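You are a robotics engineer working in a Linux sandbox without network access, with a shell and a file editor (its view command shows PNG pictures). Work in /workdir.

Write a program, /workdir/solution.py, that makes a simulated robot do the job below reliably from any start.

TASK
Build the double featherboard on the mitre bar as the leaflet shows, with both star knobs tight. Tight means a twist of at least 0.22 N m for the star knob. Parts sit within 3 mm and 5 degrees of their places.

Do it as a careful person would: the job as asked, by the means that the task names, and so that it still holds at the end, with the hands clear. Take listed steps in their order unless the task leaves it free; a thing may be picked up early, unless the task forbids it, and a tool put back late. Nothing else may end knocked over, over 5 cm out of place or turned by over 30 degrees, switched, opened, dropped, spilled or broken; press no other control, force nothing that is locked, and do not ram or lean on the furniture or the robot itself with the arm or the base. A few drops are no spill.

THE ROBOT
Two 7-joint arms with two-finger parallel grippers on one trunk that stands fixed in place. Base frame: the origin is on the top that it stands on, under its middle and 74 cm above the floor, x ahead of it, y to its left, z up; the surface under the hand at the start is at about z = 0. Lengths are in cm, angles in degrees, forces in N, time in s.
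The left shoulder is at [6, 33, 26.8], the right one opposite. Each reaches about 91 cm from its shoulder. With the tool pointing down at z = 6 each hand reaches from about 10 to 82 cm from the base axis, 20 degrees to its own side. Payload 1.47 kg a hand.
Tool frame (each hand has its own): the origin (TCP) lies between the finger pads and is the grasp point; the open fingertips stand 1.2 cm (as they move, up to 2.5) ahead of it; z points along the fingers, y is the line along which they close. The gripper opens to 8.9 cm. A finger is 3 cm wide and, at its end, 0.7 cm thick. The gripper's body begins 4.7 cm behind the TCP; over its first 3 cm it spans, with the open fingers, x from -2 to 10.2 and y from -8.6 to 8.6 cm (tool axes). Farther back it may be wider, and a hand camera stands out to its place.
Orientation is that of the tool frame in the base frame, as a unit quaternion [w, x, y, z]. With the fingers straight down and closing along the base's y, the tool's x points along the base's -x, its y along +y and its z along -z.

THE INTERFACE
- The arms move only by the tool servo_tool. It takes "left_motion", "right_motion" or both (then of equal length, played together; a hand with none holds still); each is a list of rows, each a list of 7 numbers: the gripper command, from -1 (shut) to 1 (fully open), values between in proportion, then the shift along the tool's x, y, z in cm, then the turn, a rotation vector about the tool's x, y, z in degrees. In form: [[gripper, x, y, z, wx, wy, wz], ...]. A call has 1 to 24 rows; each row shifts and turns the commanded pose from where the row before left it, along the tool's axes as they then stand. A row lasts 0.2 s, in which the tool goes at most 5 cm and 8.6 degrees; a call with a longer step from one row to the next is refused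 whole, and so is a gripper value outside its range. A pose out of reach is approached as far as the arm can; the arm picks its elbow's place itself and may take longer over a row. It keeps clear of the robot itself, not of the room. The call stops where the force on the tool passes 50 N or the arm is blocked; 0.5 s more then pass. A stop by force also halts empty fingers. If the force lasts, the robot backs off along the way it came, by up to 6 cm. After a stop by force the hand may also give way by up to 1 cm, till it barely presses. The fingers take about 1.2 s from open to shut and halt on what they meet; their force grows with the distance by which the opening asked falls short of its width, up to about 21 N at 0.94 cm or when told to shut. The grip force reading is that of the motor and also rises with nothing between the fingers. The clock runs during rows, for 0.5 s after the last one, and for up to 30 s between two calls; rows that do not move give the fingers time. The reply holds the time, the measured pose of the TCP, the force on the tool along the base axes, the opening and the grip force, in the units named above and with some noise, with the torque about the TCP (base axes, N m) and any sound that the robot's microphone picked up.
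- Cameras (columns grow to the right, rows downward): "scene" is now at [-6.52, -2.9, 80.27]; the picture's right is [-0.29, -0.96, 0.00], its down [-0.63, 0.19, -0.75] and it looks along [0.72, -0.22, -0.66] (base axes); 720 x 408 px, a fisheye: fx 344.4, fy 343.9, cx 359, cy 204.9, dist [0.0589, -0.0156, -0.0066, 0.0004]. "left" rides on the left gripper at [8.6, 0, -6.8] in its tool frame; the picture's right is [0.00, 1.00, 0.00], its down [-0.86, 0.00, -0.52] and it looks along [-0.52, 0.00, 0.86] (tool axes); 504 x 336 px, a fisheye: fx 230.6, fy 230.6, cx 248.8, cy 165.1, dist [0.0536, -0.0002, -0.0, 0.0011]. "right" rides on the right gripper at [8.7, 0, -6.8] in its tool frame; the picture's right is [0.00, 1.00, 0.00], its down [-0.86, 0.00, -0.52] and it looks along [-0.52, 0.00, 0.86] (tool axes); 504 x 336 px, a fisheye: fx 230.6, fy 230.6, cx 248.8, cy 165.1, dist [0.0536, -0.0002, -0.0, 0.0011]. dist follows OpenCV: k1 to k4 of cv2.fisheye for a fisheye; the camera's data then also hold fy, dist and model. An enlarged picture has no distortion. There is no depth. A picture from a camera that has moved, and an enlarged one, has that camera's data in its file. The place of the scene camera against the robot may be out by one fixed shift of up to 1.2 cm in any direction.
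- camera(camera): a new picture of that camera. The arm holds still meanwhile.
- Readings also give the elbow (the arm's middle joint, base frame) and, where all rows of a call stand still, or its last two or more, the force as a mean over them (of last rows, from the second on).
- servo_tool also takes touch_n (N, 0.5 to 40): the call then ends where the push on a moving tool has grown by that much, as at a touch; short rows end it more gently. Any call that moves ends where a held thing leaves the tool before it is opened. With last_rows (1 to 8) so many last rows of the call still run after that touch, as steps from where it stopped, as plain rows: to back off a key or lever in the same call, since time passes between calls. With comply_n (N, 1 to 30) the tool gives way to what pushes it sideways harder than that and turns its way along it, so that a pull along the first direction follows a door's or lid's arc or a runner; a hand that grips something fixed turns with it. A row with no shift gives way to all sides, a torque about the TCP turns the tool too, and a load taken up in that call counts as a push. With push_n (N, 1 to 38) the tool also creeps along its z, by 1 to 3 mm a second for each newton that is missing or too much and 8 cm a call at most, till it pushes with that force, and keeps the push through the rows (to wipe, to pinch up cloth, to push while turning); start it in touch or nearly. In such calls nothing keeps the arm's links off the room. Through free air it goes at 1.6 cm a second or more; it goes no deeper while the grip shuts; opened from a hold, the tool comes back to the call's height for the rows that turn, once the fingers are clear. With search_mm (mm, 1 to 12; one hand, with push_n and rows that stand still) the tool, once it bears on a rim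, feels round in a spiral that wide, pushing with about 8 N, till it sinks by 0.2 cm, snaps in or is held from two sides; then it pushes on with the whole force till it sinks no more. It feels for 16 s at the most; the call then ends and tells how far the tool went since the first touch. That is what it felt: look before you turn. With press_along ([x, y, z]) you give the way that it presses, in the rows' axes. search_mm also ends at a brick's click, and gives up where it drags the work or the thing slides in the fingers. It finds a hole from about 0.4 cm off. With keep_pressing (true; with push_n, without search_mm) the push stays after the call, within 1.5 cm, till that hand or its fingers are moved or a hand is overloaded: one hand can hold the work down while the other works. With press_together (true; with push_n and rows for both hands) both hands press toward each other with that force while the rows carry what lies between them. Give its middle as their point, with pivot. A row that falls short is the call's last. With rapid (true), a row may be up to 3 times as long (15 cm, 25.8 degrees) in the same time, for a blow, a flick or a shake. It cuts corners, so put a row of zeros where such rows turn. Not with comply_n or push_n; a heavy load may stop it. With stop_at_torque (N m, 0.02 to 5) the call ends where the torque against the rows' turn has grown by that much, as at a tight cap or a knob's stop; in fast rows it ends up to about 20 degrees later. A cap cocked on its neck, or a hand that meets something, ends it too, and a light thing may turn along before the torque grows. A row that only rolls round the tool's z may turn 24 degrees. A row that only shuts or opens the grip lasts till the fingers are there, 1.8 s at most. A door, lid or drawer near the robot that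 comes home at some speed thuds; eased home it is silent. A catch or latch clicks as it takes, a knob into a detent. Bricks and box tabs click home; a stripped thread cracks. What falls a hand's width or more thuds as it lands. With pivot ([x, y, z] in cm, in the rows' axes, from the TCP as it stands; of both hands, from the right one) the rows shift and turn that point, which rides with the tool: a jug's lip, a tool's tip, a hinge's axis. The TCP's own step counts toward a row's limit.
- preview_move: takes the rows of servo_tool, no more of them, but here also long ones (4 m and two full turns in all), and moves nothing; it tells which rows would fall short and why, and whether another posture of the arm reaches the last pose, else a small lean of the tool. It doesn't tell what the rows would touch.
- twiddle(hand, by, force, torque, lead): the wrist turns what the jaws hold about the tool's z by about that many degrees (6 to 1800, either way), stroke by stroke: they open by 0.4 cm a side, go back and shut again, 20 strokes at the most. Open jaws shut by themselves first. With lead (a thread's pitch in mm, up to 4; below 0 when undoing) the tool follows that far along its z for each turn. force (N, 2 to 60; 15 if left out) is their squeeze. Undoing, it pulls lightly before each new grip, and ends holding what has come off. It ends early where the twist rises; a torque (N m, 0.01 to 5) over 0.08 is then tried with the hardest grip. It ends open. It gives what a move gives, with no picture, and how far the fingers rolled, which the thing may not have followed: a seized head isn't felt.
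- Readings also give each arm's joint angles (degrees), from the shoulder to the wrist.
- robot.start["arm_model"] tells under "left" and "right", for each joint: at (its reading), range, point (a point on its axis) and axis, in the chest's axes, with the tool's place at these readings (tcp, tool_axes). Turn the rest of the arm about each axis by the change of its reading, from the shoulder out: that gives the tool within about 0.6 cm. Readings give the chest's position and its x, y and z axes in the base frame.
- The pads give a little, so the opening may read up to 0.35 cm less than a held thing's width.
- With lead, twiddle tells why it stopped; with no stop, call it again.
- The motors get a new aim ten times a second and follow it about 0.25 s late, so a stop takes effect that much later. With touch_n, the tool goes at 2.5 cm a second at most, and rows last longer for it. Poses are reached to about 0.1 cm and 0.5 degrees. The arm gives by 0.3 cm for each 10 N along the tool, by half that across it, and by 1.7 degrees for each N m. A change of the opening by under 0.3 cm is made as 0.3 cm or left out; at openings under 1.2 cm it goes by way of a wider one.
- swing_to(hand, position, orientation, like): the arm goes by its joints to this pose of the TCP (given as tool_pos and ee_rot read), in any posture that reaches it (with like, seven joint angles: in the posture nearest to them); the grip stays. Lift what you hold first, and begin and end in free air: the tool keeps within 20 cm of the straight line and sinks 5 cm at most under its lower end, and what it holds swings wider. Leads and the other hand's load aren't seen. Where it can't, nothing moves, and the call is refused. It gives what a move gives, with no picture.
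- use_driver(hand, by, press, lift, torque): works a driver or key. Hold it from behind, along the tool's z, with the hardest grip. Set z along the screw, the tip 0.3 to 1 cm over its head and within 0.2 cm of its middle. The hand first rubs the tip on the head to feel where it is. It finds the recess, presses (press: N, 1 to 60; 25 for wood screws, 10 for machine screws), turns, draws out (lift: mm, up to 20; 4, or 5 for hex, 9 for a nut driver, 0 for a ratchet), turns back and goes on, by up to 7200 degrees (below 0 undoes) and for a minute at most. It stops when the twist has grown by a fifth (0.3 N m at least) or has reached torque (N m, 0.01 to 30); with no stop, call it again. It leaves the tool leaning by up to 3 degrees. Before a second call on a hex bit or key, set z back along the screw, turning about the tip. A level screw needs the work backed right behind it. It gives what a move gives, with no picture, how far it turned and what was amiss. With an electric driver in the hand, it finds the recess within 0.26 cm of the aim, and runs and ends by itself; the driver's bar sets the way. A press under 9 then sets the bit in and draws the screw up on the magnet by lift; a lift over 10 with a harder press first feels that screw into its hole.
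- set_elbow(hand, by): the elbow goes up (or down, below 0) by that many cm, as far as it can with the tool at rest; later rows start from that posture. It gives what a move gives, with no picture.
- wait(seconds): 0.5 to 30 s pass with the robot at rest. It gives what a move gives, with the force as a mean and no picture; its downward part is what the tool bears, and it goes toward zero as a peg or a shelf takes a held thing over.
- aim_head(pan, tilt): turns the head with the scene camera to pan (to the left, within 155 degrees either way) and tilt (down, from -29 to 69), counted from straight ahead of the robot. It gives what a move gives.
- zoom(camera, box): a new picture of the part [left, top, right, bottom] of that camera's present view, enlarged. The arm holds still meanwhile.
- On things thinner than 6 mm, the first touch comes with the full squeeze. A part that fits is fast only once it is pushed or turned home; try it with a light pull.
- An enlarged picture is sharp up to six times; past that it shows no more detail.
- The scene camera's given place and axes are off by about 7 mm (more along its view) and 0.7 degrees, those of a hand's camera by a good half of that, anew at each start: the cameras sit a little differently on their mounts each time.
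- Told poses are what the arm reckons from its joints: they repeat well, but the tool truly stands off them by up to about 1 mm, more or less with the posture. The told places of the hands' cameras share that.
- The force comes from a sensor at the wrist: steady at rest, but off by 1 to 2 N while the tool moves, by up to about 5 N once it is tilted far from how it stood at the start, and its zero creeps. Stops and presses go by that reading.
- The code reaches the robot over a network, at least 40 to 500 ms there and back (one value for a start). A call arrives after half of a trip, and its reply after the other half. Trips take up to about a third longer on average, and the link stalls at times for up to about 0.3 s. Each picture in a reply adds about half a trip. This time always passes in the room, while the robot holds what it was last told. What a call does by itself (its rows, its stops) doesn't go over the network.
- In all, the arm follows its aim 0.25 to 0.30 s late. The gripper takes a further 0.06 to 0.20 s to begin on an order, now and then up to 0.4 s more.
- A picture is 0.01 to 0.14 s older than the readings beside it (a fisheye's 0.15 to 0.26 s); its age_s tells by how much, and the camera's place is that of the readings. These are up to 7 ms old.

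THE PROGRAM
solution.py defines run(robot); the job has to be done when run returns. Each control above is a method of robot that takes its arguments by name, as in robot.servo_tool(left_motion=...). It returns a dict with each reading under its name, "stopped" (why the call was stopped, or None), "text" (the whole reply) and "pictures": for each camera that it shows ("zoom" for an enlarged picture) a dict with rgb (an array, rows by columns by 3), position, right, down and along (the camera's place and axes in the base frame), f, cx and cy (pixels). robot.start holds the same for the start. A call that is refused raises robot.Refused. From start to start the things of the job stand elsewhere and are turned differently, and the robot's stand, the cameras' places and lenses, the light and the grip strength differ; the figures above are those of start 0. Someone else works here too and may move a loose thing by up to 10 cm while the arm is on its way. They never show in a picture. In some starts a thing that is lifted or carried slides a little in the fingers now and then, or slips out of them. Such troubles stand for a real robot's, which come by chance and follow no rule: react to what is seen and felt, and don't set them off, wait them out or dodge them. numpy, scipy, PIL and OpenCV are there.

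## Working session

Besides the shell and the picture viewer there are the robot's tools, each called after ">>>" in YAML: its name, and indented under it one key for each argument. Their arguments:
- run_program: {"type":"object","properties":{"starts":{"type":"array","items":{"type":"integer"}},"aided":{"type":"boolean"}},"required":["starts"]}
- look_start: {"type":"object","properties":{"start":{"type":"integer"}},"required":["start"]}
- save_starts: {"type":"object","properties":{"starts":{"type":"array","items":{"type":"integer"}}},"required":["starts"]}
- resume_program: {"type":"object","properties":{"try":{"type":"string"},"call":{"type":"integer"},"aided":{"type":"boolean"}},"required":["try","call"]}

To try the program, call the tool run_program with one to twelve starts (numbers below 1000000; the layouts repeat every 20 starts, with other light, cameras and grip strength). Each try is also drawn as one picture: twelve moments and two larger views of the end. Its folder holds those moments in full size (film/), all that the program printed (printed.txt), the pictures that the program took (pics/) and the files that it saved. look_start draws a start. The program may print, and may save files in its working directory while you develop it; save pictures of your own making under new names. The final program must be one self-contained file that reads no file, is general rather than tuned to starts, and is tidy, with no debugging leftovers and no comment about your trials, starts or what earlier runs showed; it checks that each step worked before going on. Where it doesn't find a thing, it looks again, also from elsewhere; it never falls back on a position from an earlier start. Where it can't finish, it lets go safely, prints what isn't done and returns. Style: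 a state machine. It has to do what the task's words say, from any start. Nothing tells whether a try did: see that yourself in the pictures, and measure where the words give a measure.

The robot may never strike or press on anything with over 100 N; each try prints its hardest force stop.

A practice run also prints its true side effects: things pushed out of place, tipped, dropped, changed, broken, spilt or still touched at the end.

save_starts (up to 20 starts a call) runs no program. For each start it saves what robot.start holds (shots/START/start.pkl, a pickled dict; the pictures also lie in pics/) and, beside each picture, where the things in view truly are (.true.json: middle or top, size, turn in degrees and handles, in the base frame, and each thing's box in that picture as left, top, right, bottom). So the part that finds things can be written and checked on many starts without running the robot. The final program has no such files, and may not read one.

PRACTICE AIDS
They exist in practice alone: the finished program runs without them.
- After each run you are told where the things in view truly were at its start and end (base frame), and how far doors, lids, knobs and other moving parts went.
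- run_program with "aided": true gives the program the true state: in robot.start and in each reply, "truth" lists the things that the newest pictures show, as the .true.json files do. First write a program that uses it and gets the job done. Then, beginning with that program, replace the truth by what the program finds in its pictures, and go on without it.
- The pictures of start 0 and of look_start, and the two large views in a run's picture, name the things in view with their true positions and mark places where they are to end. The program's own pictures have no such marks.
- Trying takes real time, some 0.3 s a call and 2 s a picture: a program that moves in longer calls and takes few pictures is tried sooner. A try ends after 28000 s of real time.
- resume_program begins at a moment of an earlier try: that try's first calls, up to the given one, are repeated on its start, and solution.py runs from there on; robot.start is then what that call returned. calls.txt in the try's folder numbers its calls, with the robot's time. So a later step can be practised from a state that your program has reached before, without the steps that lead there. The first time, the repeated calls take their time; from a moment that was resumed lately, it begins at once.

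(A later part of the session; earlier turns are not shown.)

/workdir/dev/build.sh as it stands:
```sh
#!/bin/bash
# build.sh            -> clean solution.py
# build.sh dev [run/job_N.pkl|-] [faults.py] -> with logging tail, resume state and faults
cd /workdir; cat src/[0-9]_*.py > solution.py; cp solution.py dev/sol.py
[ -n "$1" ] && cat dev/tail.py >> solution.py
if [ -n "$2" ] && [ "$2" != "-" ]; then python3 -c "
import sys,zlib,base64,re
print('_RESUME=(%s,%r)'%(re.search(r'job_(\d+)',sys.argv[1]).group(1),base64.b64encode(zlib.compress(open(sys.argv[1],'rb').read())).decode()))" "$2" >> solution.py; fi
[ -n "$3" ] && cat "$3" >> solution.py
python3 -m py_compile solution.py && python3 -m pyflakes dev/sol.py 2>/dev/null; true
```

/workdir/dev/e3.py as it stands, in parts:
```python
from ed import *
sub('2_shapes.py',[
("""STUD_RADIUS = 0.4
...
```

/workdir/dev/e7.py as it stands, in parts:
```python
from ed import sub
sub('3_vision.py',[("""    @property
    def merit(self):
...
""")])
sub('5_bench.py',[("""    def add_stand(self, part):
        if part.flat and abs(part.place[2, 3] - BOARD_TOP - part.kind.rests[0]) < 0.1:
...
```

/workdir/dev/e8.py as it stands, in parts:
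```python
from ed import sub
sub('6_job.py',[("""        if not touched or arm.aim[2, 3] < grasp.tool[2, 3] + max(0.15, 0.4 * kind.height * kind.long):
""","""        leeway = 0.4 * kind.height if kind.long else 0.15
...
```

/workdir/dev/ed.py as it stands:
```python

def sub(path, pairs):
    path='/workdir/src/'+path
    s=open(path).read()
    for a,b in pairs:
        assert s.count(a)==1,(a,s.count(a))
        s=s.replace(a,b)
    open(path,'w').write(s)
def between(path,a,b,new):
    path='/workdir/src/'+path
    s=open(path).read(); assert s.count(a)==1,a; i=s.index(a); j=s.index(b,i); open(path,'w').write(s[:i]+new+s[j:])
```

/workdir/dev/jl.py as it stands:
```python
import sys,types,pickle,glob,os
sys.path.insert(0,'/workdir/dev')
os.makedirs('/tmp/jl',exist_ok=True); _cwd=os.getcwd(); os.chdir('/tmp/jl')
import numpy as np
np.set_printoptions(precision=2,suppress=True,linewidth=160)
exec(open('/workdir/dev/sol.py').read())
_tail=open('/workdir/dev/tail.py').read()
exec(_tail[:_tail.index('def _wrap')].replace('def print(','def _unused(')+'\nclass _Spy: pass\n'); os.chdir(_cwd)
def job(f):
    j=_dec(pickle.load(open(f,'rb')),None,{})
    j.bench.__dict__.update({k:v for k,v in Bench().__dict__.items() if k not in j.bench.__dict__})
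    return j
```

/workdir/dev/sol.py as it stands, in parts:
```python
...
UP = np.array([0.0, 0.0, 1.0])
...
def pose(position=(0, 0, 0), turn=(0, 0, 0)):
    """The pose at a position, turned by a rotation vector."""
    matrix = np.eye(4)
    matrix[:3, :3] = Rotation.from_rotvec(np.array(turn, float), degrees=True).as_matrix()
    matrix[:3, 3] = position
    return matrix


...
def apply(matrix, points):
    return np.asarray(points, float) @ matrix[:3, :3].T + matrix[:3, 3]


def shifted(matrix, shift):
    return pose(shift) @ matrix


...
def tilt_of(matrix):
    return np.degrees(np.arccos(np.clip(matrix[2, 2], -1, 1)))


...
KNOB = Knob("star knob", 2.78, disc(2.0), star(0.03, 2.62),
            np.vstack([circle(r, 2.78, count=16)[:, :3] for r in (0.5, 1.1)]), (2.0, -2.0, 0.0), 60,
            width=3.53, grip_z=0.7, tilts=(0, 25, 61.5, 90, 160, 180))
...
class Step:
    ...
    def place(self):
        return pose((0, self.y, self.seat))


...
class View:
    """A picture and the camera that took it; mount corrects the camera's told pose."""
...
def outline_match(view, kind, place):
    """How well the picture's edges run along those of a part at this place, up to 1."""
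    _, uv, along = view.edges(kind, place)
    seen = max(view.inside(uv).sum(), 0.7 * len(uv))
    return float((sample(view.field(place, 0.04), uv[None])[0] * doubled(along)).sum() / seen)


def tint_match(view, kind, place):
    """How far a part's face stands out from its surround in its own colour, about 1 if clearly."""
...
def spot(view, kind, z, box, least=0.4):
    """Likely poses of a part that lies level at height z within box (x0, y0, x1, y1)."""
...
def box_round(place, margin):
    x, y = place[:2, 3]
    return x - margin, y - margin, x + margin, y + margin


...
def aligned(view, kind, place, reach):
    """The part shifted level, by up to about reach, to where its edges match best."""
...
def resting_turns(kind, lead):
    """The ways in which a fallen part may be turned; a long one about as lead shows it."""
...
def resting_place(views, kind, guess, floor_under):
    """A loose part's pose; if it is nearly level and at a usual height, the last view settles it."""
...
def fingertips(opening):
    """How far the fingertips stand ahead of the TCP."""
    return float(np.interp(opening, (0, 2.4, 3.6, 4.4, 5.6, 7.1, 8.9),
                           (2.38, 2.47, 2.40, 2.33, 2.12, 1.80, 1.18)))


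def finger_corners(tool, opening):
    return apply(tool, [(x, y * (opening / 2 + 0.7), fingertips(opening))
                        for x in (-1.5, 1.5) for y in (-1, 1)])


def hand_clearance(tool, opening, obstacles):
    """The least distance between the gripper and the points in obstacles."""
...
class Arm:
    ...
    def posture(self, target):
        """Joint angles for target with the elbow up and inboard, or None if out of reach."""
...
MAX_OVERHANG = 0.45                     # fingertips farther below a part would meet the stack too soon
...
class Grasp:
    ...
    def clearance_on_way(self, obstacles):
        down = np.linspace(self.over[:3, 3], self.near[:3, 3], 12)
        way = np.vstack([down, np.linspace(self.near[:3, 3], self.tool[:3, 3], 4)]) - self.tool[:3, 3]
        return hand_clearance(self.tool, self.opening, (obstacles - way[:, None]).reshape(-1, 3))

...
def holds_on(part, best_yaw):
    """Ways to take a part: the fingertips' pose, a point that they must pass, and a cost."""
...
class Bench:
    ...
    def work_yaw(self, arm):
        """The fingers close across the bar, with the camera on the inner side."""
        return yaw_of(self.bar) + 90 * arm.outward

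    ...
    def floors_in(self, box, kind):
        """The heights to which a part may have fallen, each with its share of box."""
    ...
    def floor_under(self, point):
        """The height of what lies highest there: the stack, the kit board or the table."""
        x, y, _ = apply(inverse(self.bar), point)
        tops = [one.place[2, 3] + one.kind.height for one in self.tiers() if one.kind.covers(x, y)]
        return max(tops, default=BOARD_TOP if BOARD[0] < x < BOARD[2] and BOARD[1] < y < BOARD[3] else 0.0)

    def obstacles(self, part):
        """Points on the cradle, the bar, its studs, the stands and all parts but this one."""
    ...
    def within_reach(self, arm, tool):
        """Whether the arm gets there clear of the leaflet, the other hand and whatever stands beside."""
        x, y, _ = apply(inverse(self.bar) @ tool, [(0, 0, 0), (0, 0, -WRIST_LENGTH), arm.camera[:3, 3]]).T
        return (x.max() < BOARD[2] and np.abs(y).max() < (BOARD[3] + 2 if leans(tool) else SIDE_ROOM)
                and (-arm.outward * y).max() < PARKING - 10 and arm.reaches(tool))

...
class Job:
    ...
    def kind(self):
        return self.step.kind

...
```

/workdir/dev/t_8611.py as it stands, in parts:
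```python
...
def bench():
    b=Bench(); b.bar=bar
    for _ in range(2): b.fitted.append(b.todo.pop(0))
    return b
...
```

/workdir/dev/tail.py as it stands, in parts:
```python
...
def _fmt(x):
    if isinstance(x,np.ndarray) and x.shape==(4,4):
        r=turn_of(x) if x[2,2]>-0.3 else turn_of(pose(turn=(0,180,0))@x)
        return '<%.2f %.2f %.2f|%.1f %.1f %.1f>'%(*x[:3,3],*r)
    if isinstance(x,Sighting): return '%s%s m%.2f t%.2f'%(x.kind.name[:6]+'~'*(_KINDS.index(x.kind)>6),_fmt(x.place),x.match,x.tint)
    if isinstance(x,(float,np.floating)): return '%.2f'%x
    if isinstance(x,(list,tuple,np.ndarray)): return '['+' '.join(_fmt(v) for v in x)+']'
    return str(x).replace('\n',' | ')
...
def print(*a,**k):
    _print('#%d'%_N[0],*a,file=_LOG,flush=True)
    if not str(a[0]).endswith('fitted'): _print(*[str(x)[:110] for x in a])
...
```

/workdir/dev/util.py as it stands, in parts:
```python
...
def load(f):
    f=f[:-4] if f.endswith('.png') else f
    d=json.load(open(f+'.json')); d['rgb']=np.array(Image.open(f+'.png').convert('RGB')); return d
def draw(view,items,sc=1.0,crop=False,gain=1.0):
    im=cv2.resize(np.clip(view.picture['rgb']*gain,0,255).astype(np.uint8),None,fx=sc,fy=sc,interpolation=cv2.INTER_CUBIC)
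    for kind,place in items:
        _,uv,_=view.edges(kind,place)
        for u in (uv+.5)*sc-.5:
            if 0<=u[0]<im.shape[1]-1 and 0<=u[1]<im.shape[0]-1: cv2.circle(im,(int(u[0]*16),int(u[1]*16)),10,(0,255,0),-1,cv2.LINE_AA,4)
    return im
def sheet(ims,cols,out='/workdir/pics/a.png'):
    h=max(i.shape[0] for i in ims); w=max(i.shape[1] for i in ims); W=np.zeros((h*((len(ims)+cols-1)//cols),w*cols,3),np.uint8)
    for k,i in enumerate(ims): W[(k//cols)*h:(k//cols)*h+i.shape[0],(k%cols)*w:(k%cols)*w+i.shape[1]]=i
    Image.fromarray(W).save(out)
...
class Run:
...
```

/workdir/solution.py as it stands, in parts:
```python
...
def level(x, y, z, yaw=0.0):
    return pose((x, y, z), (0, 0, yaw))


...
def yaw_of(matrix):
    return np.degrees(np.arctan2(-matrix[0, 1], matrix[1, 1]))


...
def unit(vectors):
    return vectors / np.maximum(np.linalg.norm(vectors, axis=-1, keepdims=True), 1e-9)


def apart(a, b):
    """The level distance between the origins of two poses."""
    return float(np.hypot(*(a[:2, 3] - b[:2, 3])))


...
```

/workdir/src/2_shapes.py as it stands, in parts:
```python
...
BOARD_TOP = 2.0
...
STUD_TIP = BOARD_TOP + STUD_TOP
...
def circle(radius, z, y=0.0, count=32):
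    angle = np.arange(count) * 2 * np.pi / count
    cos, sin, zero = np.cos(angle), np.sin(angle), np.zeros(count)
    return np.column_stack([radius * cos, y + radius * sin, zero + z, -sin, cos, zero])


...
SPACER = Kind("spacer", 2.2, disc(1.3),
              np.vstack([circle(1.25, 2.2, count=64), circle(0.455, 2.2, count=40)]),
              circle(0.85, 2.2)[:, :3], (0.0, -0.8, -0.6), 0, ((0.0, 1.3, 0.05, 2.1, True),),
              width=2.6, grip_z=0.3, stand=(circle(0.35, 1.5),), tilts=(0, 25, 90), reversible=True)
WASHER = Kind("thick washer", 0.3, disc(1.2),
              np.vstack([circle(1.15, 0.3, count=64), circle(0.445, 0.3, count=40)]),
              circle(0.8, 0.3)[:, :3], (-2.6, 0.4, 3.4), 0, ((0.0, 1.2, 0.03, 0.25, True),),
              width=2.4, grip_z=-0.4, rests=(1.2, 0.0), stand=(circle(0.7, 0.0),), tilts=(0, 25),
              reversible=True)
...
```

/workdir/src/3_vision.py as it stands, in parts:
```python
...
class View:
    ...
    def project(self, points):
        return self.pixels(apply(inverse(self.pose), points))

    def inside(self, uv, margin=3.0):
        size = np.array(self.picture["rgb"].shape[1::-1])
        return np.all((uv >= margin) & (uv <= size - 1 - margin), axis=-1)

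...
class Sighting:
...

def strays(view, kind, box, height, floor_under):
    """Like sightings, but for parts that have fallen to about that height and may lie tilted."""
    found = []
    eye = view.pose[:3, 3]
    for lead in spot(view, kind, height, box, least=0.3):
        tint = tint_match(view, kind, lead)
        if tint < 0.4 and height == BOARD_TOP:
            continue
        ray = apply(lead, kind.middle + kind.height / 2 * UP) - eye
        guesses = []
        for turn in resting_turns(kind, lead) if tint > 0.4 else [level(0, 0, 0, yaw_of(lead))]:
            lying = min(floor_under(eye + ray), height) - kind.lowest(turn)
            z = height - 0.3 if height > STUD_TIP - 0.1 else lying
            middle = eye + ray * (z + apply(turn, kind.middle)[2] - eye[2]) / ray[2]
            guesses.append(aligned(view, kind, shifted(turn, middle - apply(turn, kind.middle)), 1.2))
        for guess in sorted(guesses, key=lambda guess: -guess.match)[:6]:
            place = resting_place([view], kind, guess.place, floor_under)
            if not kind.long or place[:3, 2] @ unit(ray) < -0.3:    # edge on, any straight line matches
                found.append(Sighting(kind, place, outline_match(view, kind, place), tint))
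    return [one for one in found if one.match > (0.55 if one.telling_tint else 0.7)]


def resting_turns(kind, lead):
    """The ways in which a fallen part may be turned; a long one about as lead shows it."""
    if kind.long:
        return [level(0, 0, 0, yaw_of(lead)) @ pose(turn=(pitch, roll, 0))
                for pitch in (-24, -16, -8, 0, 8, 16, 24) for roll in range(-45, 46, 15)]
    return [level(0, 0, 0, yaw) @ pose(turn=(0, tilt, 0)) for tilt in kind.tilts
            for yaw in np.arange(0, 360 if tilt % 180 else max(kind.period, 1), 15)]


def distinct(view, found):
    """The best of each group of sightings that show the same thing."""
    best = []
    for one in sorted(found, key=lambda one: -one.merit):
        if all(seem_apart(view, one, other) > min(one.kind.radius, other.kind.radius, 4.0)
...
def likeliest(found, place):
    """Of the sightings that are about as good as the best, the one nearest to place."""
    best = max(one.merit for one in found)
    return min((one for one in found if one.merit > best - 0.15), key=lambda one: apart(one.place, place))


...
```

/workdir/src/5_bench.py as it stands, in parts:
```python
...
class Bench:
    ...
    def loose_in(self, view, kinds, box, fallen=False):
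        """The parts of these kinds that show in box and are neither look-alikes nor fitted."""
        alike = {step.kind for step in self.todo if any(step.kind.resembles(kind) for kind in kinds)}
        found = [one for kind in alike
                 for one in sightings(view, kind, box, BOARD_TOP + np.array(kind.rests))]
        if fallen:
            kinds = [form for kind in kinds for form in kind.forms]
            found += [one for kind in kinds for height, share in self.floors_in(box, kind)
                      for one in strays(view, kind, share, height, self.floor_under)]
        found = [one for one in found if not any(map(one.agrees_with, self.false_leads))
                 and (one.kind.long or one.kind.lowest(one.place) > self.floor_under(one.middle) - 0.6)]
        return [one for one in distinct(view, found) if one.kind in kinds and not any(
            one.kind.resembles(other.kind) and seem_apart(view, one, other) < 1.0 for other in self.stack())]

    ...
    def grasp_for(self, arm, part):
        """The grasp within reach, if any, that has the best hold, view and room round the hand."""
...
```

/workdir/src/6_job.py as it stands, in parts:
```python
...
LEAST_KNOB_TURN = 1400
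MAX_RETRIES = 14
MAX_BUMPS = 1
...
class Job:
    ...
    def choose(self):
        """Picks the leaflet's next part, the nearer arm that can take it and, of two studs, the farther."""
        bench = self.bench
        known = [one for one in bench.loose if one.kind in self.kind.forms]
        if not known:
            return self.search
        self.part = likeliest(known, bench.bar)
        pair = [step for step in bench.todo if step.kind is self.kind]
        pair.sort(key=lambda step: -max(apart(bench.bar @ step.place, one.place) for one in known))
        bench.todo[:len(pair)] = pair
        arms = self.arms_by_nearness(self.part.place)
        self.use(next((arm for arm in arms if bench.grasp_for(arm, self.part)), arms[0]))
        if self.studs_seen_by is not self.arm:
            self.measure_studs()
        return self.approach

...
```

```bash
cd /workdir && cat > dev/t_8834.py <<'E'
exec(open('/workdir/dev/jl.py').read())
import util
for f in ('job_400.pkl','job_458.pkl'):
    j=job('/workdir/runs/071_start8834/'+f); b=j.bench
    p=[o for o in b.loose if o.kind is KNOB and not o.flat][0]; print(f,_fmt(p),p.middle,p.place[:3,2],[ (s.kind.name,s.y) for s in b.fitted[-2:]])
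    ob=b.obstacles(p); kind=KNOB
    for arm in j.arms:
      floor = min(b.floor_under(p.middle), kind.lowest(p.place) + 0.3); deepest = max(floor - 0.03, kind.lowest(p.place) - MAX_OVERHANG)
      o=ob[ob[:,2]>floor+0.05]
      for tips,point,cost in holds_on(p,b.work_yaw(arm)):
        for extra in (0.9,):
            tool, opening = tips @ pose((0, 0, -fingertips(kind.width))), kind.width + extra
            lowest = min(finger_corners(tool, gap)[:, 2].min() for gap in (kind.width, opening))
            back = UP - tool[2, 1] * tool[:3, 1]
            g = Grasp(shifted(tool, max(deepest - lowest, 0) * back / back[2]), opening)
            print(arm.side,_fmt(g.tool),'room',round(hand_clearance(g.tool,opening,o),2),round(g.clearance_on_way(o),2),'reach',b.within_reach(arm,g.tool),arm.posture(g.tool),arm.posture(g.over))
r=util.Run('071_start8834')
ns=[390,394,395,445]
util.sheet([cv2.resize(util.load(r.file[n])['rgb'],(400,400)) for n in ns],4)
E
python3 dev/t_8834.py
```

```text
job_400.pkl star k<29.17 -13.60 10.09|-11.1 88.5 11.8> m0.76 t1.38 [ 30.51  -13.249  10.113] [0.967 0.252 0.019] [('thick washer', -4.5), ('thick washer', 4.5)]
left <31.62 -12.96 11.51|28.8 -3.7 163.1> room 0.33 0.33 reach True [ 53.771  23.432   0.    105.39   21.402  60.593  56.225] [51.997 18.531  0.    98.022 19.2   72.622 59.328]
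left <31.37 -13.03 11.69|14.4 -1.8 164.8> room 0.36 0.36 reach True [ 57.67   20.052   0.    109.725  11.814  53.874  64.979] [ 56.672  14.621   0.    102.95   10.368  66.013  66.744]
left <31.09 -13.10 11.82|-0.0 -0.0 165.4> room 0.36 0.36 reach True [ 61.424  17.786   0.    113.141  -0.001  49.064  76.018] [ 61.424  11.847   0.    106.938  -0.001  61.205  76.017]
left <30.80 -13.17 11.90|-14.4 1.8 164.8> room 0.25 0.25 reach True [ 65.03   16.68    0.    115.34  -13.517  46.954  88.784] [ 66.169  10.299   0.    109.751 -11.554  58.841  86.658]
right <31.62 -12.96 11.51|28.8 -3.7 163.1> room 0.33 0.33 reach True [-11.406  -4.05   44.999 138.463  10.119  63.888  12.435] [-14.566 -11.878  44.999 128.723  13.253  79.812   9.128]
right <31.37 -13.03 11.69|14.4 -1.8 164.8> room 0.36 0.36 reach True [ -9.199 -15.747  45.    146.845  17.513  55.405   7.826] [-14.437 -26.188  45.    137.727  21.093  72.984   3.024]
right <31.09 -13.10 11.82|-0.0 -0.0 165.4> room 0.36 0.36 reach True [ -5.082 -26.126  45.    154.965  25.194  47.03    4.473] [-12.171 -40.017  44.631 146.405  29.306  67.379  -1.849]
right <30.80 -13.17 11.90|-14.4 1.8 164.8> room 0.25 0.25 reach True [  1.211 -34.345  45.06  162.876  31.794  37.83    3.575] [ -8.392 -53.372  45.    154.756  37.368  62.725  -4.905]
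job_458.pkl star k<29.45 -13.63 10.00|-9.7 88.9 10.3> m0.77 t1.47 [ 30.811 -13.32   10.018] [0.975 0.22  0.012] [('thick washer', 4.5), ('star knob', 4.5)]
left <31.93 -13.07 11.41|29.1 -3.2 164.9> room -0.23 -0.23 reach True [ 53.615  24.389   0.    104.     20.864  61.573  54.706] [51.887 19.611  0.    96.379 18.773 73.735 57.754]
left <31.68 -13.12 11.59|14.6 -1.6 166.7> room -0.26 -0.26 reach True [ 57.468  20.763   0.    108.774  11.584  54.435  63.1  ] [ 56.491  15.37    0.    101.854  10.181  66.681  64.843]
left <31.40 -13.19 11.72|0.0 -0.0 167.3> room -0.33 -0.33 reach True [ 61.18   18.256   0.    112.635  -0.001  49.1    73.891] [ 61.18   12.267   0.    106.378  -0.001  61.345  73.891]
left <31.10 -13.25 11.80|-14.6 1.6 166.7> room -0.49 -0.49 reach True [ 64.718  16.916   0.    115.27  -13.532  46.412  86.662] [ 65.857  10.393   0.    109.712 -11.527  58.407  84.493]
right <31.93 -13.07 11.41|29.1 -3.2 164.9> room -0.23 -0.23 reach True [-12.066  -3.609  44.996 138.322  10.266  63.584  13.603] [-15.261 -11.595  44.999 128.545  13.482  79.693  10.289]
right <31.68 -13.12 11.59|14.6 -1.6 166.7> room -0.26 -0.26 reach True [ -9.752 -15.165  45.    146.656  17.382  55.055   9.298] [-14.993 -25.788  45.    137.508  21.093  72.834   4.438]
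right <31.40 -13.19 11.72|0.0 -0.0 167.3> room -0.33 -0.33 reach True [ -5.555 -25.423  45.    154.74   24.711  46.593   6.281] [-12.43  -39.357  44.549 146.149  28.9    67.026  -0.018]
right <31.10 -13.25 11.80|-14.6 1.6 166.7> room -0.49 -0.49 reach True [  0.82  -33.433  45.013 162.609  30.719  37.216   5.904] [ -8.534 -52.505  45.    154.457  36.633  62.12   -2.748]
```

View /workdir/pics/a.png

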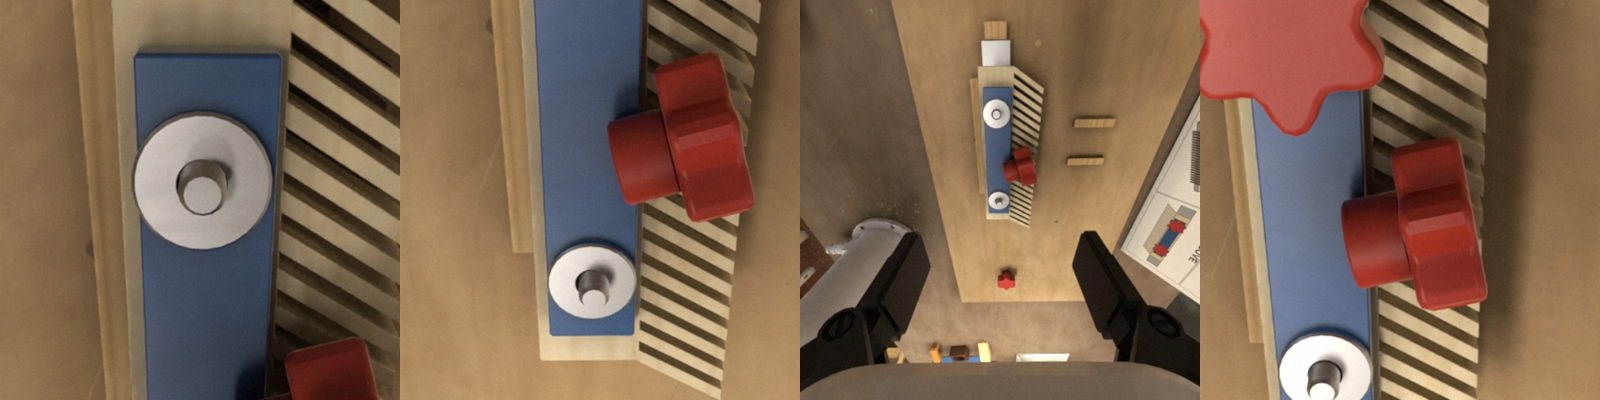

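```bash
cd /workdir && cat > dev/t_8834b.py <<'E'
exec(open('/workdir/dev/jl.py').read())
import util,time
r=util.Run('071_start8834')
j=job('/workdir/runs/071_start8834/job_390.pkl'); b=j.bench; kind=KNOB
p=[o for o in b.loose if o.kind is KNOB and o.match==1][0]; print(_fmt(p))
for n,m in ((394,1.5),(395,12)):
    view=View(util.load(r.file[n]),r.arm(n)[0]); eye=view.pose[:3,3]
    box=box_round(p.place,m)
    for height,share in b.floors_in(box,kind):
        for lead in spot(view,kind,height,share,least=0.3):
            tint=tint_match(view,kind,lead)
            if tint<0.4: print(n,round(height,2),_fmt(lead[:2,3]),'tint',round(tint,2)); continue
            ray = apply(lead, kind.middle + kind.height / 2 * UP) - eye
            G=[]
            for turn in resting_turns(kind, lead):
                z = min(b.floor_under(eye + ray), height) - kind.lowest(turn)
                middle = eye + ray * (z + apply(turn, kind.middle)[2] - eye[2]) / ray[2]
                g=aligned(view, kind, shifted(turn, middle - apply(turn, kind.middle)), 1.2); G.append((g,middle))
            G.sort(key=lambda g:-g[0].match)
            print(n,round(height,2),_fmt(lead[:2,3]),'tint',round(tint,2))
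            if height>8:
              for g,m in G[:4]:
                p2=resting_place([view],kind,g.place,b.floor_under)
                print('    ',_fmt([m,g.middle,g.place[:3,2],g.match,'->',apply(p2,kind.middle),p2[:3,2],outline_match(view,kind,p2),kind.lowest(p2)]))
E
python3 dev/t_8834b.py
```

```text
star k<28.77 -14.68 9.13|0.0 0.0 -0.6> m1.00 t1.00
394 2.0 [30.07 -15.68] tint 1.39
394 2.0 [30.17 -14.58] tint 1.43
394 2.8 [29.97 -15.28] tint 1.53
394 2.8 [30.27 -13.98] tint 1.37
394 2.93 [29.97 -15.28] tint 1.54
394 2.93 [30.07 -14.18] tint 1.37
394 4.53 [30.27 -13.48] tint 1.9
394 4.53 [29.67 -14.68] tint 1.29
394 4.53 [30.27 -15.68] tint 1.25
394 8.33 [30.27 -14.08] tint 1.31
     [[30.36 -14.60 10.09] [30.62 -13.26 10.09] [0.97 0.26 0.00] 0.57 -> [30.60 -13.36 10.05] [0.97 0.25 -0.01] 0.53 8.29]
     [[30.36 -14.60 10.09] [30.85 -14.16 10.09] [-0.97 -0.26 0.00] 0.50 -> [30.84 -14.22 10.02] [-0.96 -0.28 0.03] 0.58 8.23]
     [[30.38 -14.71 9.87] [30.54 -13.37 9.87] [0.76 0.44 0.48] 0.49 -> [30.40 -13.46 9.96] [0.76 0.44 0.48] 0.42 8.41]
     [[30.38 -14.71 9.87] [30.85 -13.82 9.87] [0.85 0.23 0.48] 0.48 -> [30.83 -13.81 9.76] [0.85 0.23 0.46] 0.42 8.21]
394 8.33 [29.47 -13.28] tint 1.07
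     [[29.50 -13.74 10.09] [30.70 -13.33 10.09] [0.97 0.26 0.00] 0.67 -> [30.60 -13.37 10.05] [0.97 0.25 -0.00] 0.52 8.28]
     [[29.50 -13.74 10.09] [30.50 -12.45 10.09] [-0.97 -0.26 0.00] 0.47 -> [30.35 -12.51 9.91] [-0.96 -0.27 0.03] 0.45 8.14]
     [[29.51 -13.84 9.87] [30.51 -13.42 9.87] [0.76 0.44 0.48] 0.47 -> [30.40 -13.47 9.95] [0.76 0.44 0.48] 0.42 8.40]
     [[29.50 -13.72 10.15] [30.70 -13.41 10.15] [0.24 0.24 -0.94] 0.46 -> [30.72 -13.41 10.13] [0.22 0.26 -0.94] 0.46 8.30]
394 9.13 [29.57 -13.18] tint 1.14
     [[29.61 -13.66 10.89] [30.61 -13.02 10.89] [0.97 0.26 0.00] 0.58 -> [30.54 -13.32 10.20] [0.97 0.23 -0.05] 0.64 8.39]
     [[29.62 -13.70 10.81] [30.71 -12.62 10.81] [-0.11 0.41 0.91] 0.45 -> [30.69 -12.61 10.72] [-0.11 0.41 0.91] 0.16 9.04]
     [[29.62 -13.76 10.67] [30.72 -12.80 10.67] [0.85 0.23 0.48] 0.44 -> [30.72 -12.92 10.47] [0.85 0.20 0.48] 0.37 8.92]
     [[29.61 -13.63 10.95] [30.61 -12.99 10.95] [0.24 0.24 -0.94] 0.44 -> [30.61 -13.10 10.89] [0.25 0.22 -0.94] 0.37 9.07]
395 2.0 [32.27 -16.38] tint 1.38
395 2.0 [31.57 -13.88] tint 1.37
395 2.0 [30.67 -15.58] tint 1.46
395 2.0 [30.47 -13.78] tint 1.03
395 2.8 [31.31 -13.35] tint 1.38
395 2.8 [30.81 -15.25] tint 1.44
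395 2.8 [31.51 -16.35] tint 1.4
395 2.8 [30.51 -14.15] tint 1.47
395 2.93 [29.85 -15.50] tint 1.5
395 2.93 [29.75 -14.40] tint 1.23
395 4.53 [30.46 -12.71] tint 0.87
395 4.53 [30.76 -14.41] tint 1.46
395 4.53 [31.56 -13.01] tint 1.27
395 4.53 [31.96 -15.71] tint 1.36
395 8.33 [30.36 -12.51] tint 1.52
     [[30.46 -12.95 10.01] [30.86 -12.95 10.01] [-0.21 -0.37 0.91] 0.51 -> [30.75 -13.00 9.89] [-0.22 -0.36 0.91] 0.47 8.21]
     [[30.47 -13.00 9.87] [30.79 -13.65 9.87] [0.85 0.23 0.48] 0.49 -> [30.77 -13.64 9.66] [0.86 0.25 0.45] 0.50 8.06]
     [[30.44 -12.89 10.15] [30.95 -13.11 10.15] [-0.24 0.24 -0.94] 0.48 -> [30.91 -12.98 10.39] [-0.28 0.22 -0.93] 0.50 8.52]
     [[30.44 -12.89 10.15] [30.85 -13.01 10.15] [-0.33 -0.09 -0.94] 0.48 -> [30.97 -13.08 10.15] [-0.33 -0.10 -0.94] 0.42 8.32]
395 8.33 [30.86 -13.81] tint 1.38
     [[30.98 -14.30 10.09] [30.54 -13.30 10.09] [0.97 0.26 0.00] 0.52 -> [30.60 -13.40 9.89] [0.96 0.26 0.00] 0.50 8.12]
     [[31.01 -14.41 9.87] [30.57 -13.41 9.87] [0.76 0.44 0.48] 0.52 -> [30.65 -13.40 9.87] [0.78 0.42 0.47] 0.43 8.32]
     [[30.99 -14.34 10.01] [30.83 -13.01 10.01] [-0.21 -0.37 0.91] 0.51 -> [30.75 -13.00 9.91] [-0.22 -0.36 0.91] 0.47 8.22]
     [[31.01 -14.41 9.87] [31.06 -13.30 9.87] [-0.76 0.44 0.48] 0.49 -> [31.20 -13.27 9.89] [-0.76 0.44 0.47] 0.45 8.34]
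395 8.33 [30.46 -11.41] tint 0.76
     [[30.55 -11.72 10.15] [30.89 -12.96 10.15] [-0.33 -0.09 -0.94] 0.51 -> [30.97 -13.07 10.16] [-0.33 -0.10 -0.94] 0.43 8.32]
     [[30.55 -11.72 10.15] [30.79 -12.96 10.15] [-0.24 0.24 -0.94] 0.48 -> [30.88 -12.99 10.14] [-0.22 0.23 -0.95] 0.47 8.34]
     [[30.58 -11.81 9.87] [30.91 -12.64 9.87] [0.88 0.00 0.48] 0.46 -> [30.92 -12.50 9.82] [0.88 0.02 0.47] 0.38 8.27]
     [[30.56 -11.74 10.09] [30.79 -12.57 10.09] [0.97 -0.26 0.00] 0.46 -> [30.70 -12.57 10.12] [0.95 -0.30 0.07] 0.39 8.36]
395 8.33 [31.56 -11.81] tint 0.48
     [[31.72 -12.15 10.15] [30.88 -12.96 10.15] [-0.33 -0.09 -0.94] 0.52 -> [30.97 -13.07 10.17] [-0.32 -0.11 -0.94] 0.42 8.34]
     [[31.72 -12.15 10.15] [30.88 -13.07 10.15] [-0.24 0.24 -0.94] 0.51 -> [30.88 -13.00 10.13] [-0.23 0.25 -0.94] 0.46 8.31]
     [[31.77 -12.25 9.87] [31.15 -13.38 9.87] [-0.76 0.44 0.48] 0.48 -> [31.23 -13.30 9.91] [-0.76 0.44 0.48] 0.41 8.35]
     [[31.77 -12.25 9.87] [30.90 -12.65 9.87] [0.88 0.00 0.48] 0.48 -> [30.92 -12.55 9.79] [0.88 -0.00 0.48] 0.40 8.25]
395 9.13 [29.76 -11.70] tint 1.16
     [[29.87 -12.45 9.87] [30.79 -13.62 9.87] [0.85 0.23 0.48] 0.52 -> [30.77 -13.62 9.70] [0.86 0.25 0.44] 0.50 8.10]
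     [[29.86 -12.35 10.15] [30.97 -13.10 10.15] [-0.24 0.24 -0.94] 0.49 -> [30.90 -12.97 10.40] [-0.28 0.22 -0.93] 0.50 8.53]
     [[29.86 -12.35 10.15] [30.87 -12.99 10.15] [-0.33 -0.09 -0.94] 0.48 -> [30.97 -13.06 10.18] [-0.33 -0.11 -0.94] 0.42 8.34]
     [[29.87 -12.40 10.01] [30.87 -12.94 10.01] [-0.21 -0.37 0.91] 0.48 -> [30.75 -13.00 9.90] [-0.22 -0.36 0.91] 0.47 8.21]
395 9.13 [29.76 -12.90] tint 1.22
     [[29.87 -13.76 10.01] [30.95 -12.91 10.01] [-0.21 -0.37 0.91] 0.51 -> [30.91 -12.89 9.79] [-0.16 -0.38 0.91] 0.42 8.11]
     [[29.86 -13.72 10.09] [30.66 -13.30 10.09] [0.97 0.26 0.00] 0.51 -> [30.61 -13.41 9.87] [0.96 0.27 0.00] 0.49 8.10]
     [[29.86 -13.70 10.15] [30.75 -13.28 10.15] [-0.24 0.24 -0.94] 0.51 -> [30.81 -13.25 10.20] [-0.18 0.31 -0.93] 0.43 8.30]
     [[29.86 -13.70 10.15] [30.75 -13.39 10.15] [0.24 0.24 -0.94] 0.48 -> [30.65 -13.35 10.17] [0.27 0.24 -0.93] 0.46 8.31]
```

```bash
cd /workdir/dev && python3 - <<'E'
from ed import sub,between
between('3_vision.py','def strays(','def resting_turns(','''def strays(view, kind, box, height, floor_under):
    """Like sightings, but for parts that have fallen to about that height and may lie tilted."""
    guesses = []
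    eye = view.pose[:3, 3]
    for lead in spot(view, kind, height, box, least=0.3):
        tint = tint_match(view, kind, lead)
        if tint < 0.4 and height == BOARD_TOP:
            continue
        ray = apply(lead, kind.middle + kind.height / 2 * UP) - eye
        on_top = not kind.long and floor_under(eye + ray) < height + 0.1    # maybe of a part of like colour
        poses = []
        for turn in resting_turns(kind, lead) if tint > 0.4 or on_top else [level(0, 0, 0, yaw_of(lead))]:
            lying = min(floor_under(eye + ray), height) - kind.lowest(turn)
            z = height - 0.3 if height > STUD_TIP - 0.1 else lying
            middle = eye + ray * (z + apply(turn, kind.middle)[2] - eye[2]) / ray[2]
            poses.append(aligned(view, kind, shifted(turn, middle - apply(turn, kind.middle)), 1.2))
        best = [one.place for one in sorted(poses, key=lambda one: -one.match)[:6]]
        if kind is KNOB:    # it may also rest on a single lobe
            best += [best[0] @ level(0, 0, 0, spin) for spin in (15, 30, 45)]
        guesses += [Sighting(kind, place, 0.0, tint) for place in best]
    return confirmed(view, guesses, floor_under)


def confirmed(view, guesses, floor_under):
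    """Those guesses at a fallen part's pose that the view bears out, each fitted to it."""
    found = []
    for guess in guesses:
        kind, place = guess.kind, resting_place([view], guess.kind, guess.place, floor_under)
        edge_on = kind.height < kind.radius and place[:3, 2] @ unit(guess.middle - view.pose[:3, 3]) > -0.3
        if not edge_on:    # else any straight line matches
            found.append(Sighting(kind, place, outline_match(view, kind, place), guess.tint))
    return [one for one in found if one.match > (0.55 if one.telling_tint else 0.7)]


''')
sub('2_shapes.py',[("stand=(circle(0.7, 0.0),), tilts=(0, 25),","stand=(circle(0.7, 0.0),), tilts=(0, 25, 90),")])
sub('5_bench.py',[("""                      for one in strays(view, kind, share, height, self.floor_under)]
""","""                      for one in strays(view, kind, share, height, self.floor_under)]
            tilted = [replace(aligned(view, one.kind, one.place, 1.0), tint=one.tint) for one in self.loose
                      if one.kind in kinds and not one.flat and view.inside(view.project(one.middle))]
            found += confirmed(view, tilted, self.floor_under)
""")])
sub('6_job.py',[("""        self.part = likeliest(known, bench.bar)
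""","""        clear = [one for one in known if one.match > 0.7] or [likeliest(known, bench.bar)]
        self.part = min(clear, key=lambda one: apart(one.place, bench.bar))
"""),("MAX_RETRIES = 14","MAX_RETRIES = 20")])
E
cd /workdir && dev/build.sh && awk 'length>110' solution.py; cat > dev/t_new.py <<'E'
exec(open('/workdir/dev/jl.py').read())
import util,time
def test(run,pk,kind,items):
    r=util.Run(run); j=job('/workdir/runs/%s/job_%d.pkl'%(run,pk)); b=j.bench
    for n,c,m in items:
        v=View(util.load(r.file[n]),r.arm(n)[0]); t=time.time()
        f=b.loose_in(v,[kind],box_round(level(*c,0),m),fallen=True)
        print(run,n,[(_fmt(o),_fmt(o.middle)) for o in f],round(time.time()-t,1))
        if f and kind is WASHER:
            b.loose=[o for o in b.loose if o.match<1]+f[:1]
            print('   grasps',[(a.side,g and _fmt(g.tool)) for a in j.arms for g in [b.grasp_for(a,f[0])]])
test('071_start8800',113,SPACER,[(122,(28.7,2.1),1.5),(123,(28.7,2.1),12),(169,(28.7,2.1),12),(204,(29.9,2.9),1.5),(205,(28.7,2.1),12)])
test('071_start8800',306,SPACER,[(309,(29.0,1.2),1.5),(310,(29.0,1.2),12)])
test('071_start8834',390,KNOB,[(394,(28.8,-14.7),1.5),(395,(28.8,-14.7),12)])
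test('071_start8814',329,WASHER,[(339,(28.5,-17.3),1.5),(340,(28.5,-17.3),12)])
E
python3 dev/t_new.py
```

```text
071_start8800 122 [('spacer<28.32 3.00 5.57|52.2 78.1 -52.6> m0.82 t0.21', '[28.74 1.99 5.58]')] 0.7
071_start8800 123 [] 3.0
071_start8800 169 [] 2.3
071_start8800 204 [('spacer<28.31 3.01 5.58|52.2 78.1 -52.7> m0.81 t0.14', '[28.73 1.99 5.59]')] 1.4
071_start8800 205 [('spacer<29.14 0.99 5.52|-84.3 57.6 84.8> m0.73 t0.14', '[28.75 2.01 5.53]')] 3.5
071_start8800 309 [('spacer<29.17 1.06 5.78|-85.7 57.7 84.8> m0.82 t1.35', '[28.76 2.08 5.77]')] 2.4
071_start8800 310 [('spacer<29.09 1.10 5.84|-84.1 58.1 84.2> m0.79 t1.35', '[28.70 2.12 5.84]'), ('spacer<27.96 3.85 4.53|0.0 0.0 0.0> m0.68 t1.36', '[27.96 3.85 5.63]')] 4.9
071_start8834 394 [('star k<29.32 -13.71 10.04|21.8 87.3 49.0> m0.66 t1.34', '[30.65 -13.31 10.12]')] 14.4
071_start8834 395 [('star k<29.29 -13.70 9.93|21.8 87.6 49.1> m0.57 t1.38', '[30.62 -13.30 10.01]')] 23.4
071_start8814 339 [] 3.6
071_start8814 340 [] 5.7
```

```bash
cd /workdir && cat > dev/t_8814.py <<'E'
exec(open('/workdir/dev/jl.py').read())
import util,time
r=util.Run('071_start8814')
j=job('/workdir/runs/071_start8814/job_329.pkl'); b=j.bench; kind=WASHER; ims=[]
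for n in (329,339,340,375):
    v=View(util.load(r.file[n]),r.arm(n)[0])
    best=[]
    for turn in resting_turns(kind,np.eye(4)):
        if abs(tilt_of(turn)-90)>1: continue
        g=aligned(v,kind,shifted(turn,np.array([28.0,-16.5,10.33])-apply(turn,kind.middle)),0.5)
        p=resting_place([v],kind,g.place,b.floor_under); best.append((outline_match(v,kind,p),g.match,_fmt(apply(p,kind.middle)),_fmt(p[:3,2]),p[:3,2]@unit(p[:3,3]-v.pose[:3,3]),p))
    best.sort(key=lambda x:-x[0]); print(n,[_fmt(list(x[:5])) for x in best[:3]])
    ims.append(cv2.resize(util.draw(v,[(kind,best[0][5])]),(400,400)))
    for h,share in b.floors_in(box_round(level(28.5,-17.3,0),1.5 if n!=340 else 12),kind):
        if h>8: print('   ',round(h,2),[(_fmt(l[:2,3]),round(tint_match(v,kind,l),2)) for l in spot(v,kind,h,share,least=0.2)])
util.sheet(ims,4)
E
python3 dev/t_8814.py
```

```text
329 ['[0.67 0.42 [28.02 -16.40 10.17] [0.56 -0.83 -0.01] -0.34]', '[0.50 0.42 [28.23 -16.74 10.33] [-0.54 0.84 -0.02] 0.33]', '[0.44 0.44 [27.57 -16.95 10.45] [-0.71 0.70 0.02] 0.27]']
    8.33 [('[28.50 -16.90]', 2.2), ('[28.50 -18.70]', 1.79), ('[30.00 -16.20]', 0.0), ('[29.70 -18.70]', -0.99)]
    9.13 [('[28.50 -17.10]', 3.28), ('[28.40 -18.20]', 1.7), ('[28.60 -15.70]', 2.79), ('[29.80 -16.80]', -0.19)]
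339 ['[0.79 0.77 [28.00 -16.39 10.29] [0.55 -0.83 -0.03] 0.45]', '[0.77 0.67 [28.06 -16.47 10.14] [-0.56 0.83 -0.00] -0.43]', '[0.62 0.58 [28.14 -16.26 10.35] [0.69 -0.73 -0.00] 0.41]']
    8.33 [('[28.30 -16.30]', 0.74), ('[28.10 -18.50]', 0.26), ('[29.20 -18.30]', 2.25)]
    9.13 [('[28.10 -16.00]', 0.72), ('[27.90 -18.10]', 0.15), ('[29.00 -18.00]', 1.87), ('[29.80 -18.80]', 0.2)]
340 ['[0.66 0.69 [27.93 -16.43 10.36] [0.51 -0.86 0.03] 0.39]', '[0.66 0.66 [27.94 -16.41 10.32] [-0.54 0.84 0.04] -0.47]', '[0.55 0.66 [27.90 -16.10 10.29] [0.67 -0.74 -0.01] 0.41]']
    8.33 [('[28.20 -16.24]', 0.56), ('[28.70 -8.44]', 2.23), ('[28.90 -18.34]', 1.93), ('[28.50 -6.94]', 2.02)]
    9.13 [('[28.10 -15.84]', 0.5), ('[28.50 -8.54]', 2.19), ('[28.30 -7.44]', 2.57), ('[28.30 -18.54]', 1.65)]
375 ['[0.71 0.57 [28.10 -16.36 10.13] [0.57 -0.82 -0.01] -0.42]', '[0.65 0.54 [28.20 -16.38 10.14] [-0.53 0.85 -0.08] 0.48]', '[0.63 0.39 [28.12 -16.53 10.47] [0.61 -0.79 0.00] -0.42]']
    8.33 [('[28.50 -16.70]', 2.56), ('[28.20 -18.80]', 1.92), ('[30.00 -18.10]', 0.28), ('[27.80 -17.60]', 1.41)]
    9.13 [('[28.50 -17.10]', 2.37), ('[28.30 -15.80]', 1.81), ('[28.40 -18.20]', 2.83), ('[29.80 -17.60]', -0.6)]
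```

View /workdir/pics/a.png

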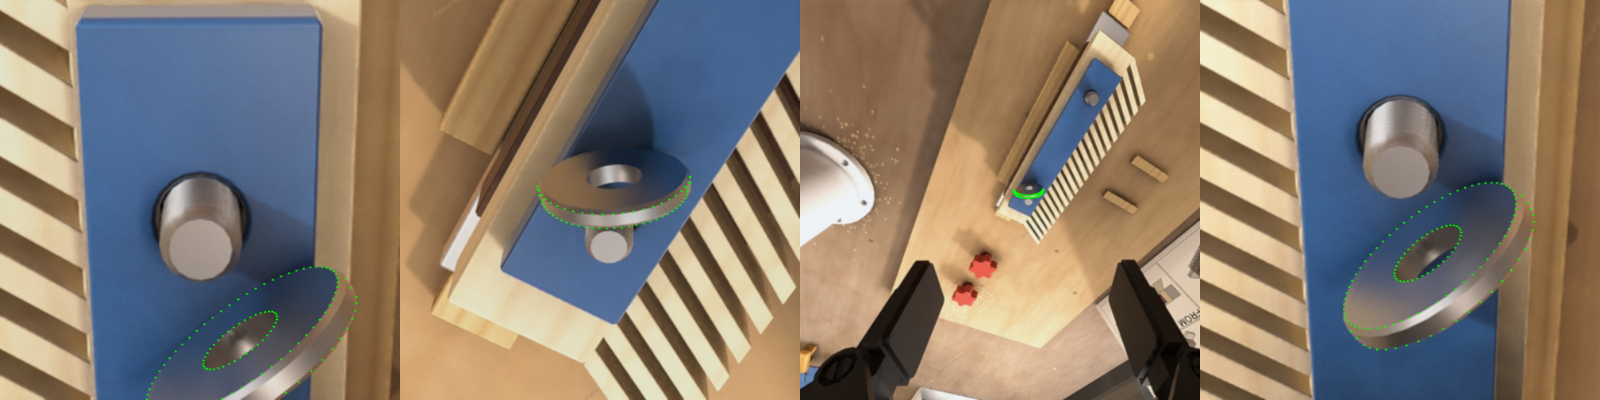

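```bash
cd /workdir/dev && python3 - <<'E'
from ed import sub,between
between('3_vision.py','def strays(','def resting_turns(','''def strays(view, kind, box, height, floor_under):
    """Like sightings, but for parts that have fallen to about that height and may lie tilted."""
    guesses = []
    eye = view.pose[:3, 3]
    for lead in spot(view, kind, height, box, least=0.3):
        tint = tint_match(view, kind, lead)
        if tint < 0.4 and height == BOARD_TOP:
            continue
        ray = apply(lead, kind.middle + kind.height / 2 * UP) - eye
        on_top = not kind.long and floor_under(eye + ray) < height + 0.1    # maybe of a part of like colour
        poses = []
        for turn in resting_turns(kind, lead) if tint > 0.4 or on_top else [level(0, 0, 0, yaw_of(lead))]:
            lying = min(floor_under(eye + ray), height) - kind.lowest(turn)
            z = height - 0.3 if height > STUD_TIP - 0.1 else lying
            middle = eye + ray * (z + apply(turn, kind.middle)[2] - eye[2]) / ray[2]
            place = shifted(turn, middle - apply(turn, kind.middle))
            if not edge_on(view, kind, place):
                poses.append(aligned(view, kind, place, 1.2))
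        best = [one.place for one in sorted(poses, key=lambda one: -one.match)[:6]]
        if kind is KNOB:    # it may also rest on a single lobe
            best += [best[0] @ level(0, 0, 0, spin) for spin in (15, 30, 45)]
        guesses += [Sighting(kind, place, 0.0, tint) for place in best]
    return confirmed(view, guesses, floor_under)


def edge_on(view, kind, place):
    """Whether a flat part would hide its face from the view; any straight line then matches it."""
    return kind.height < kind.radius and place[:3, 2] @ unit(view.pose[:3, 3] - place[:3, 3]) < 0.3


def confirmed(view, guesses, floor_under):
    """Those guesses at a fallen part's pose that the view bears out, each fitted to it."""
    fits = [replace(one, place=resting_place([view], one.kind, one.place, floor_under)) for one in guesses]
    found = [replace(one, match=outline_match(view, one.kind, one.place)) for one in fits
             if not edge_on(view, one.kind, one.place)]
    return [one for one in found if one.match > (0.55 if one.telling_tint else 0.7)]


''')
E
cd /workdir && dev/build.sh && awk 'length>110' solution.py; sed -i "s/^test('071_start8834/#test('071_start8834/" dev/t_new.py; python3 dev/t_new.py
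```

```text
071_start8800 122 [('spacer<28.32 3.00 5.57|52.2 78.1 -52.6> m0.82 t0.21', '[28.74 1.99 5.58]')] 0.5
071_start8800 123 [] 2.9
071_start8800 169 [] 2.8
071_start8800 204 [('spacer<28.31 3.01 5.58|52.2 78.1 -52.7> m0.81 t0.14', '[28.73 1.99 5.59]')] 1.5
071_start8800 205 [('spacer<29.14 0.99 5.52|-84.3 57.6 84.8> m0.73 t0.14', '[28.75 2.01 5.53]')] 3.4
071_start8800 309 [('spacer<29.17 1.06 5.78|-85.7 57.7 84.8> m0.82 t1.35', '[28.76 2.08 5.77]')] 2.2
071_start8800 310 [('spacer<29.09 1.10 5.84|-84.1 58.1 84.2> m0.79 t1.35', '[28.70 2.12 5.84]'), ('spacer<27.96 3.85 4.53|0.0 0.0 0.0> m0.68 t1.36', '[27.96 3.85 5.63]')] 4.4
071_start8814 339 [] 3.2
071_start8814 340 [] 4.3
```

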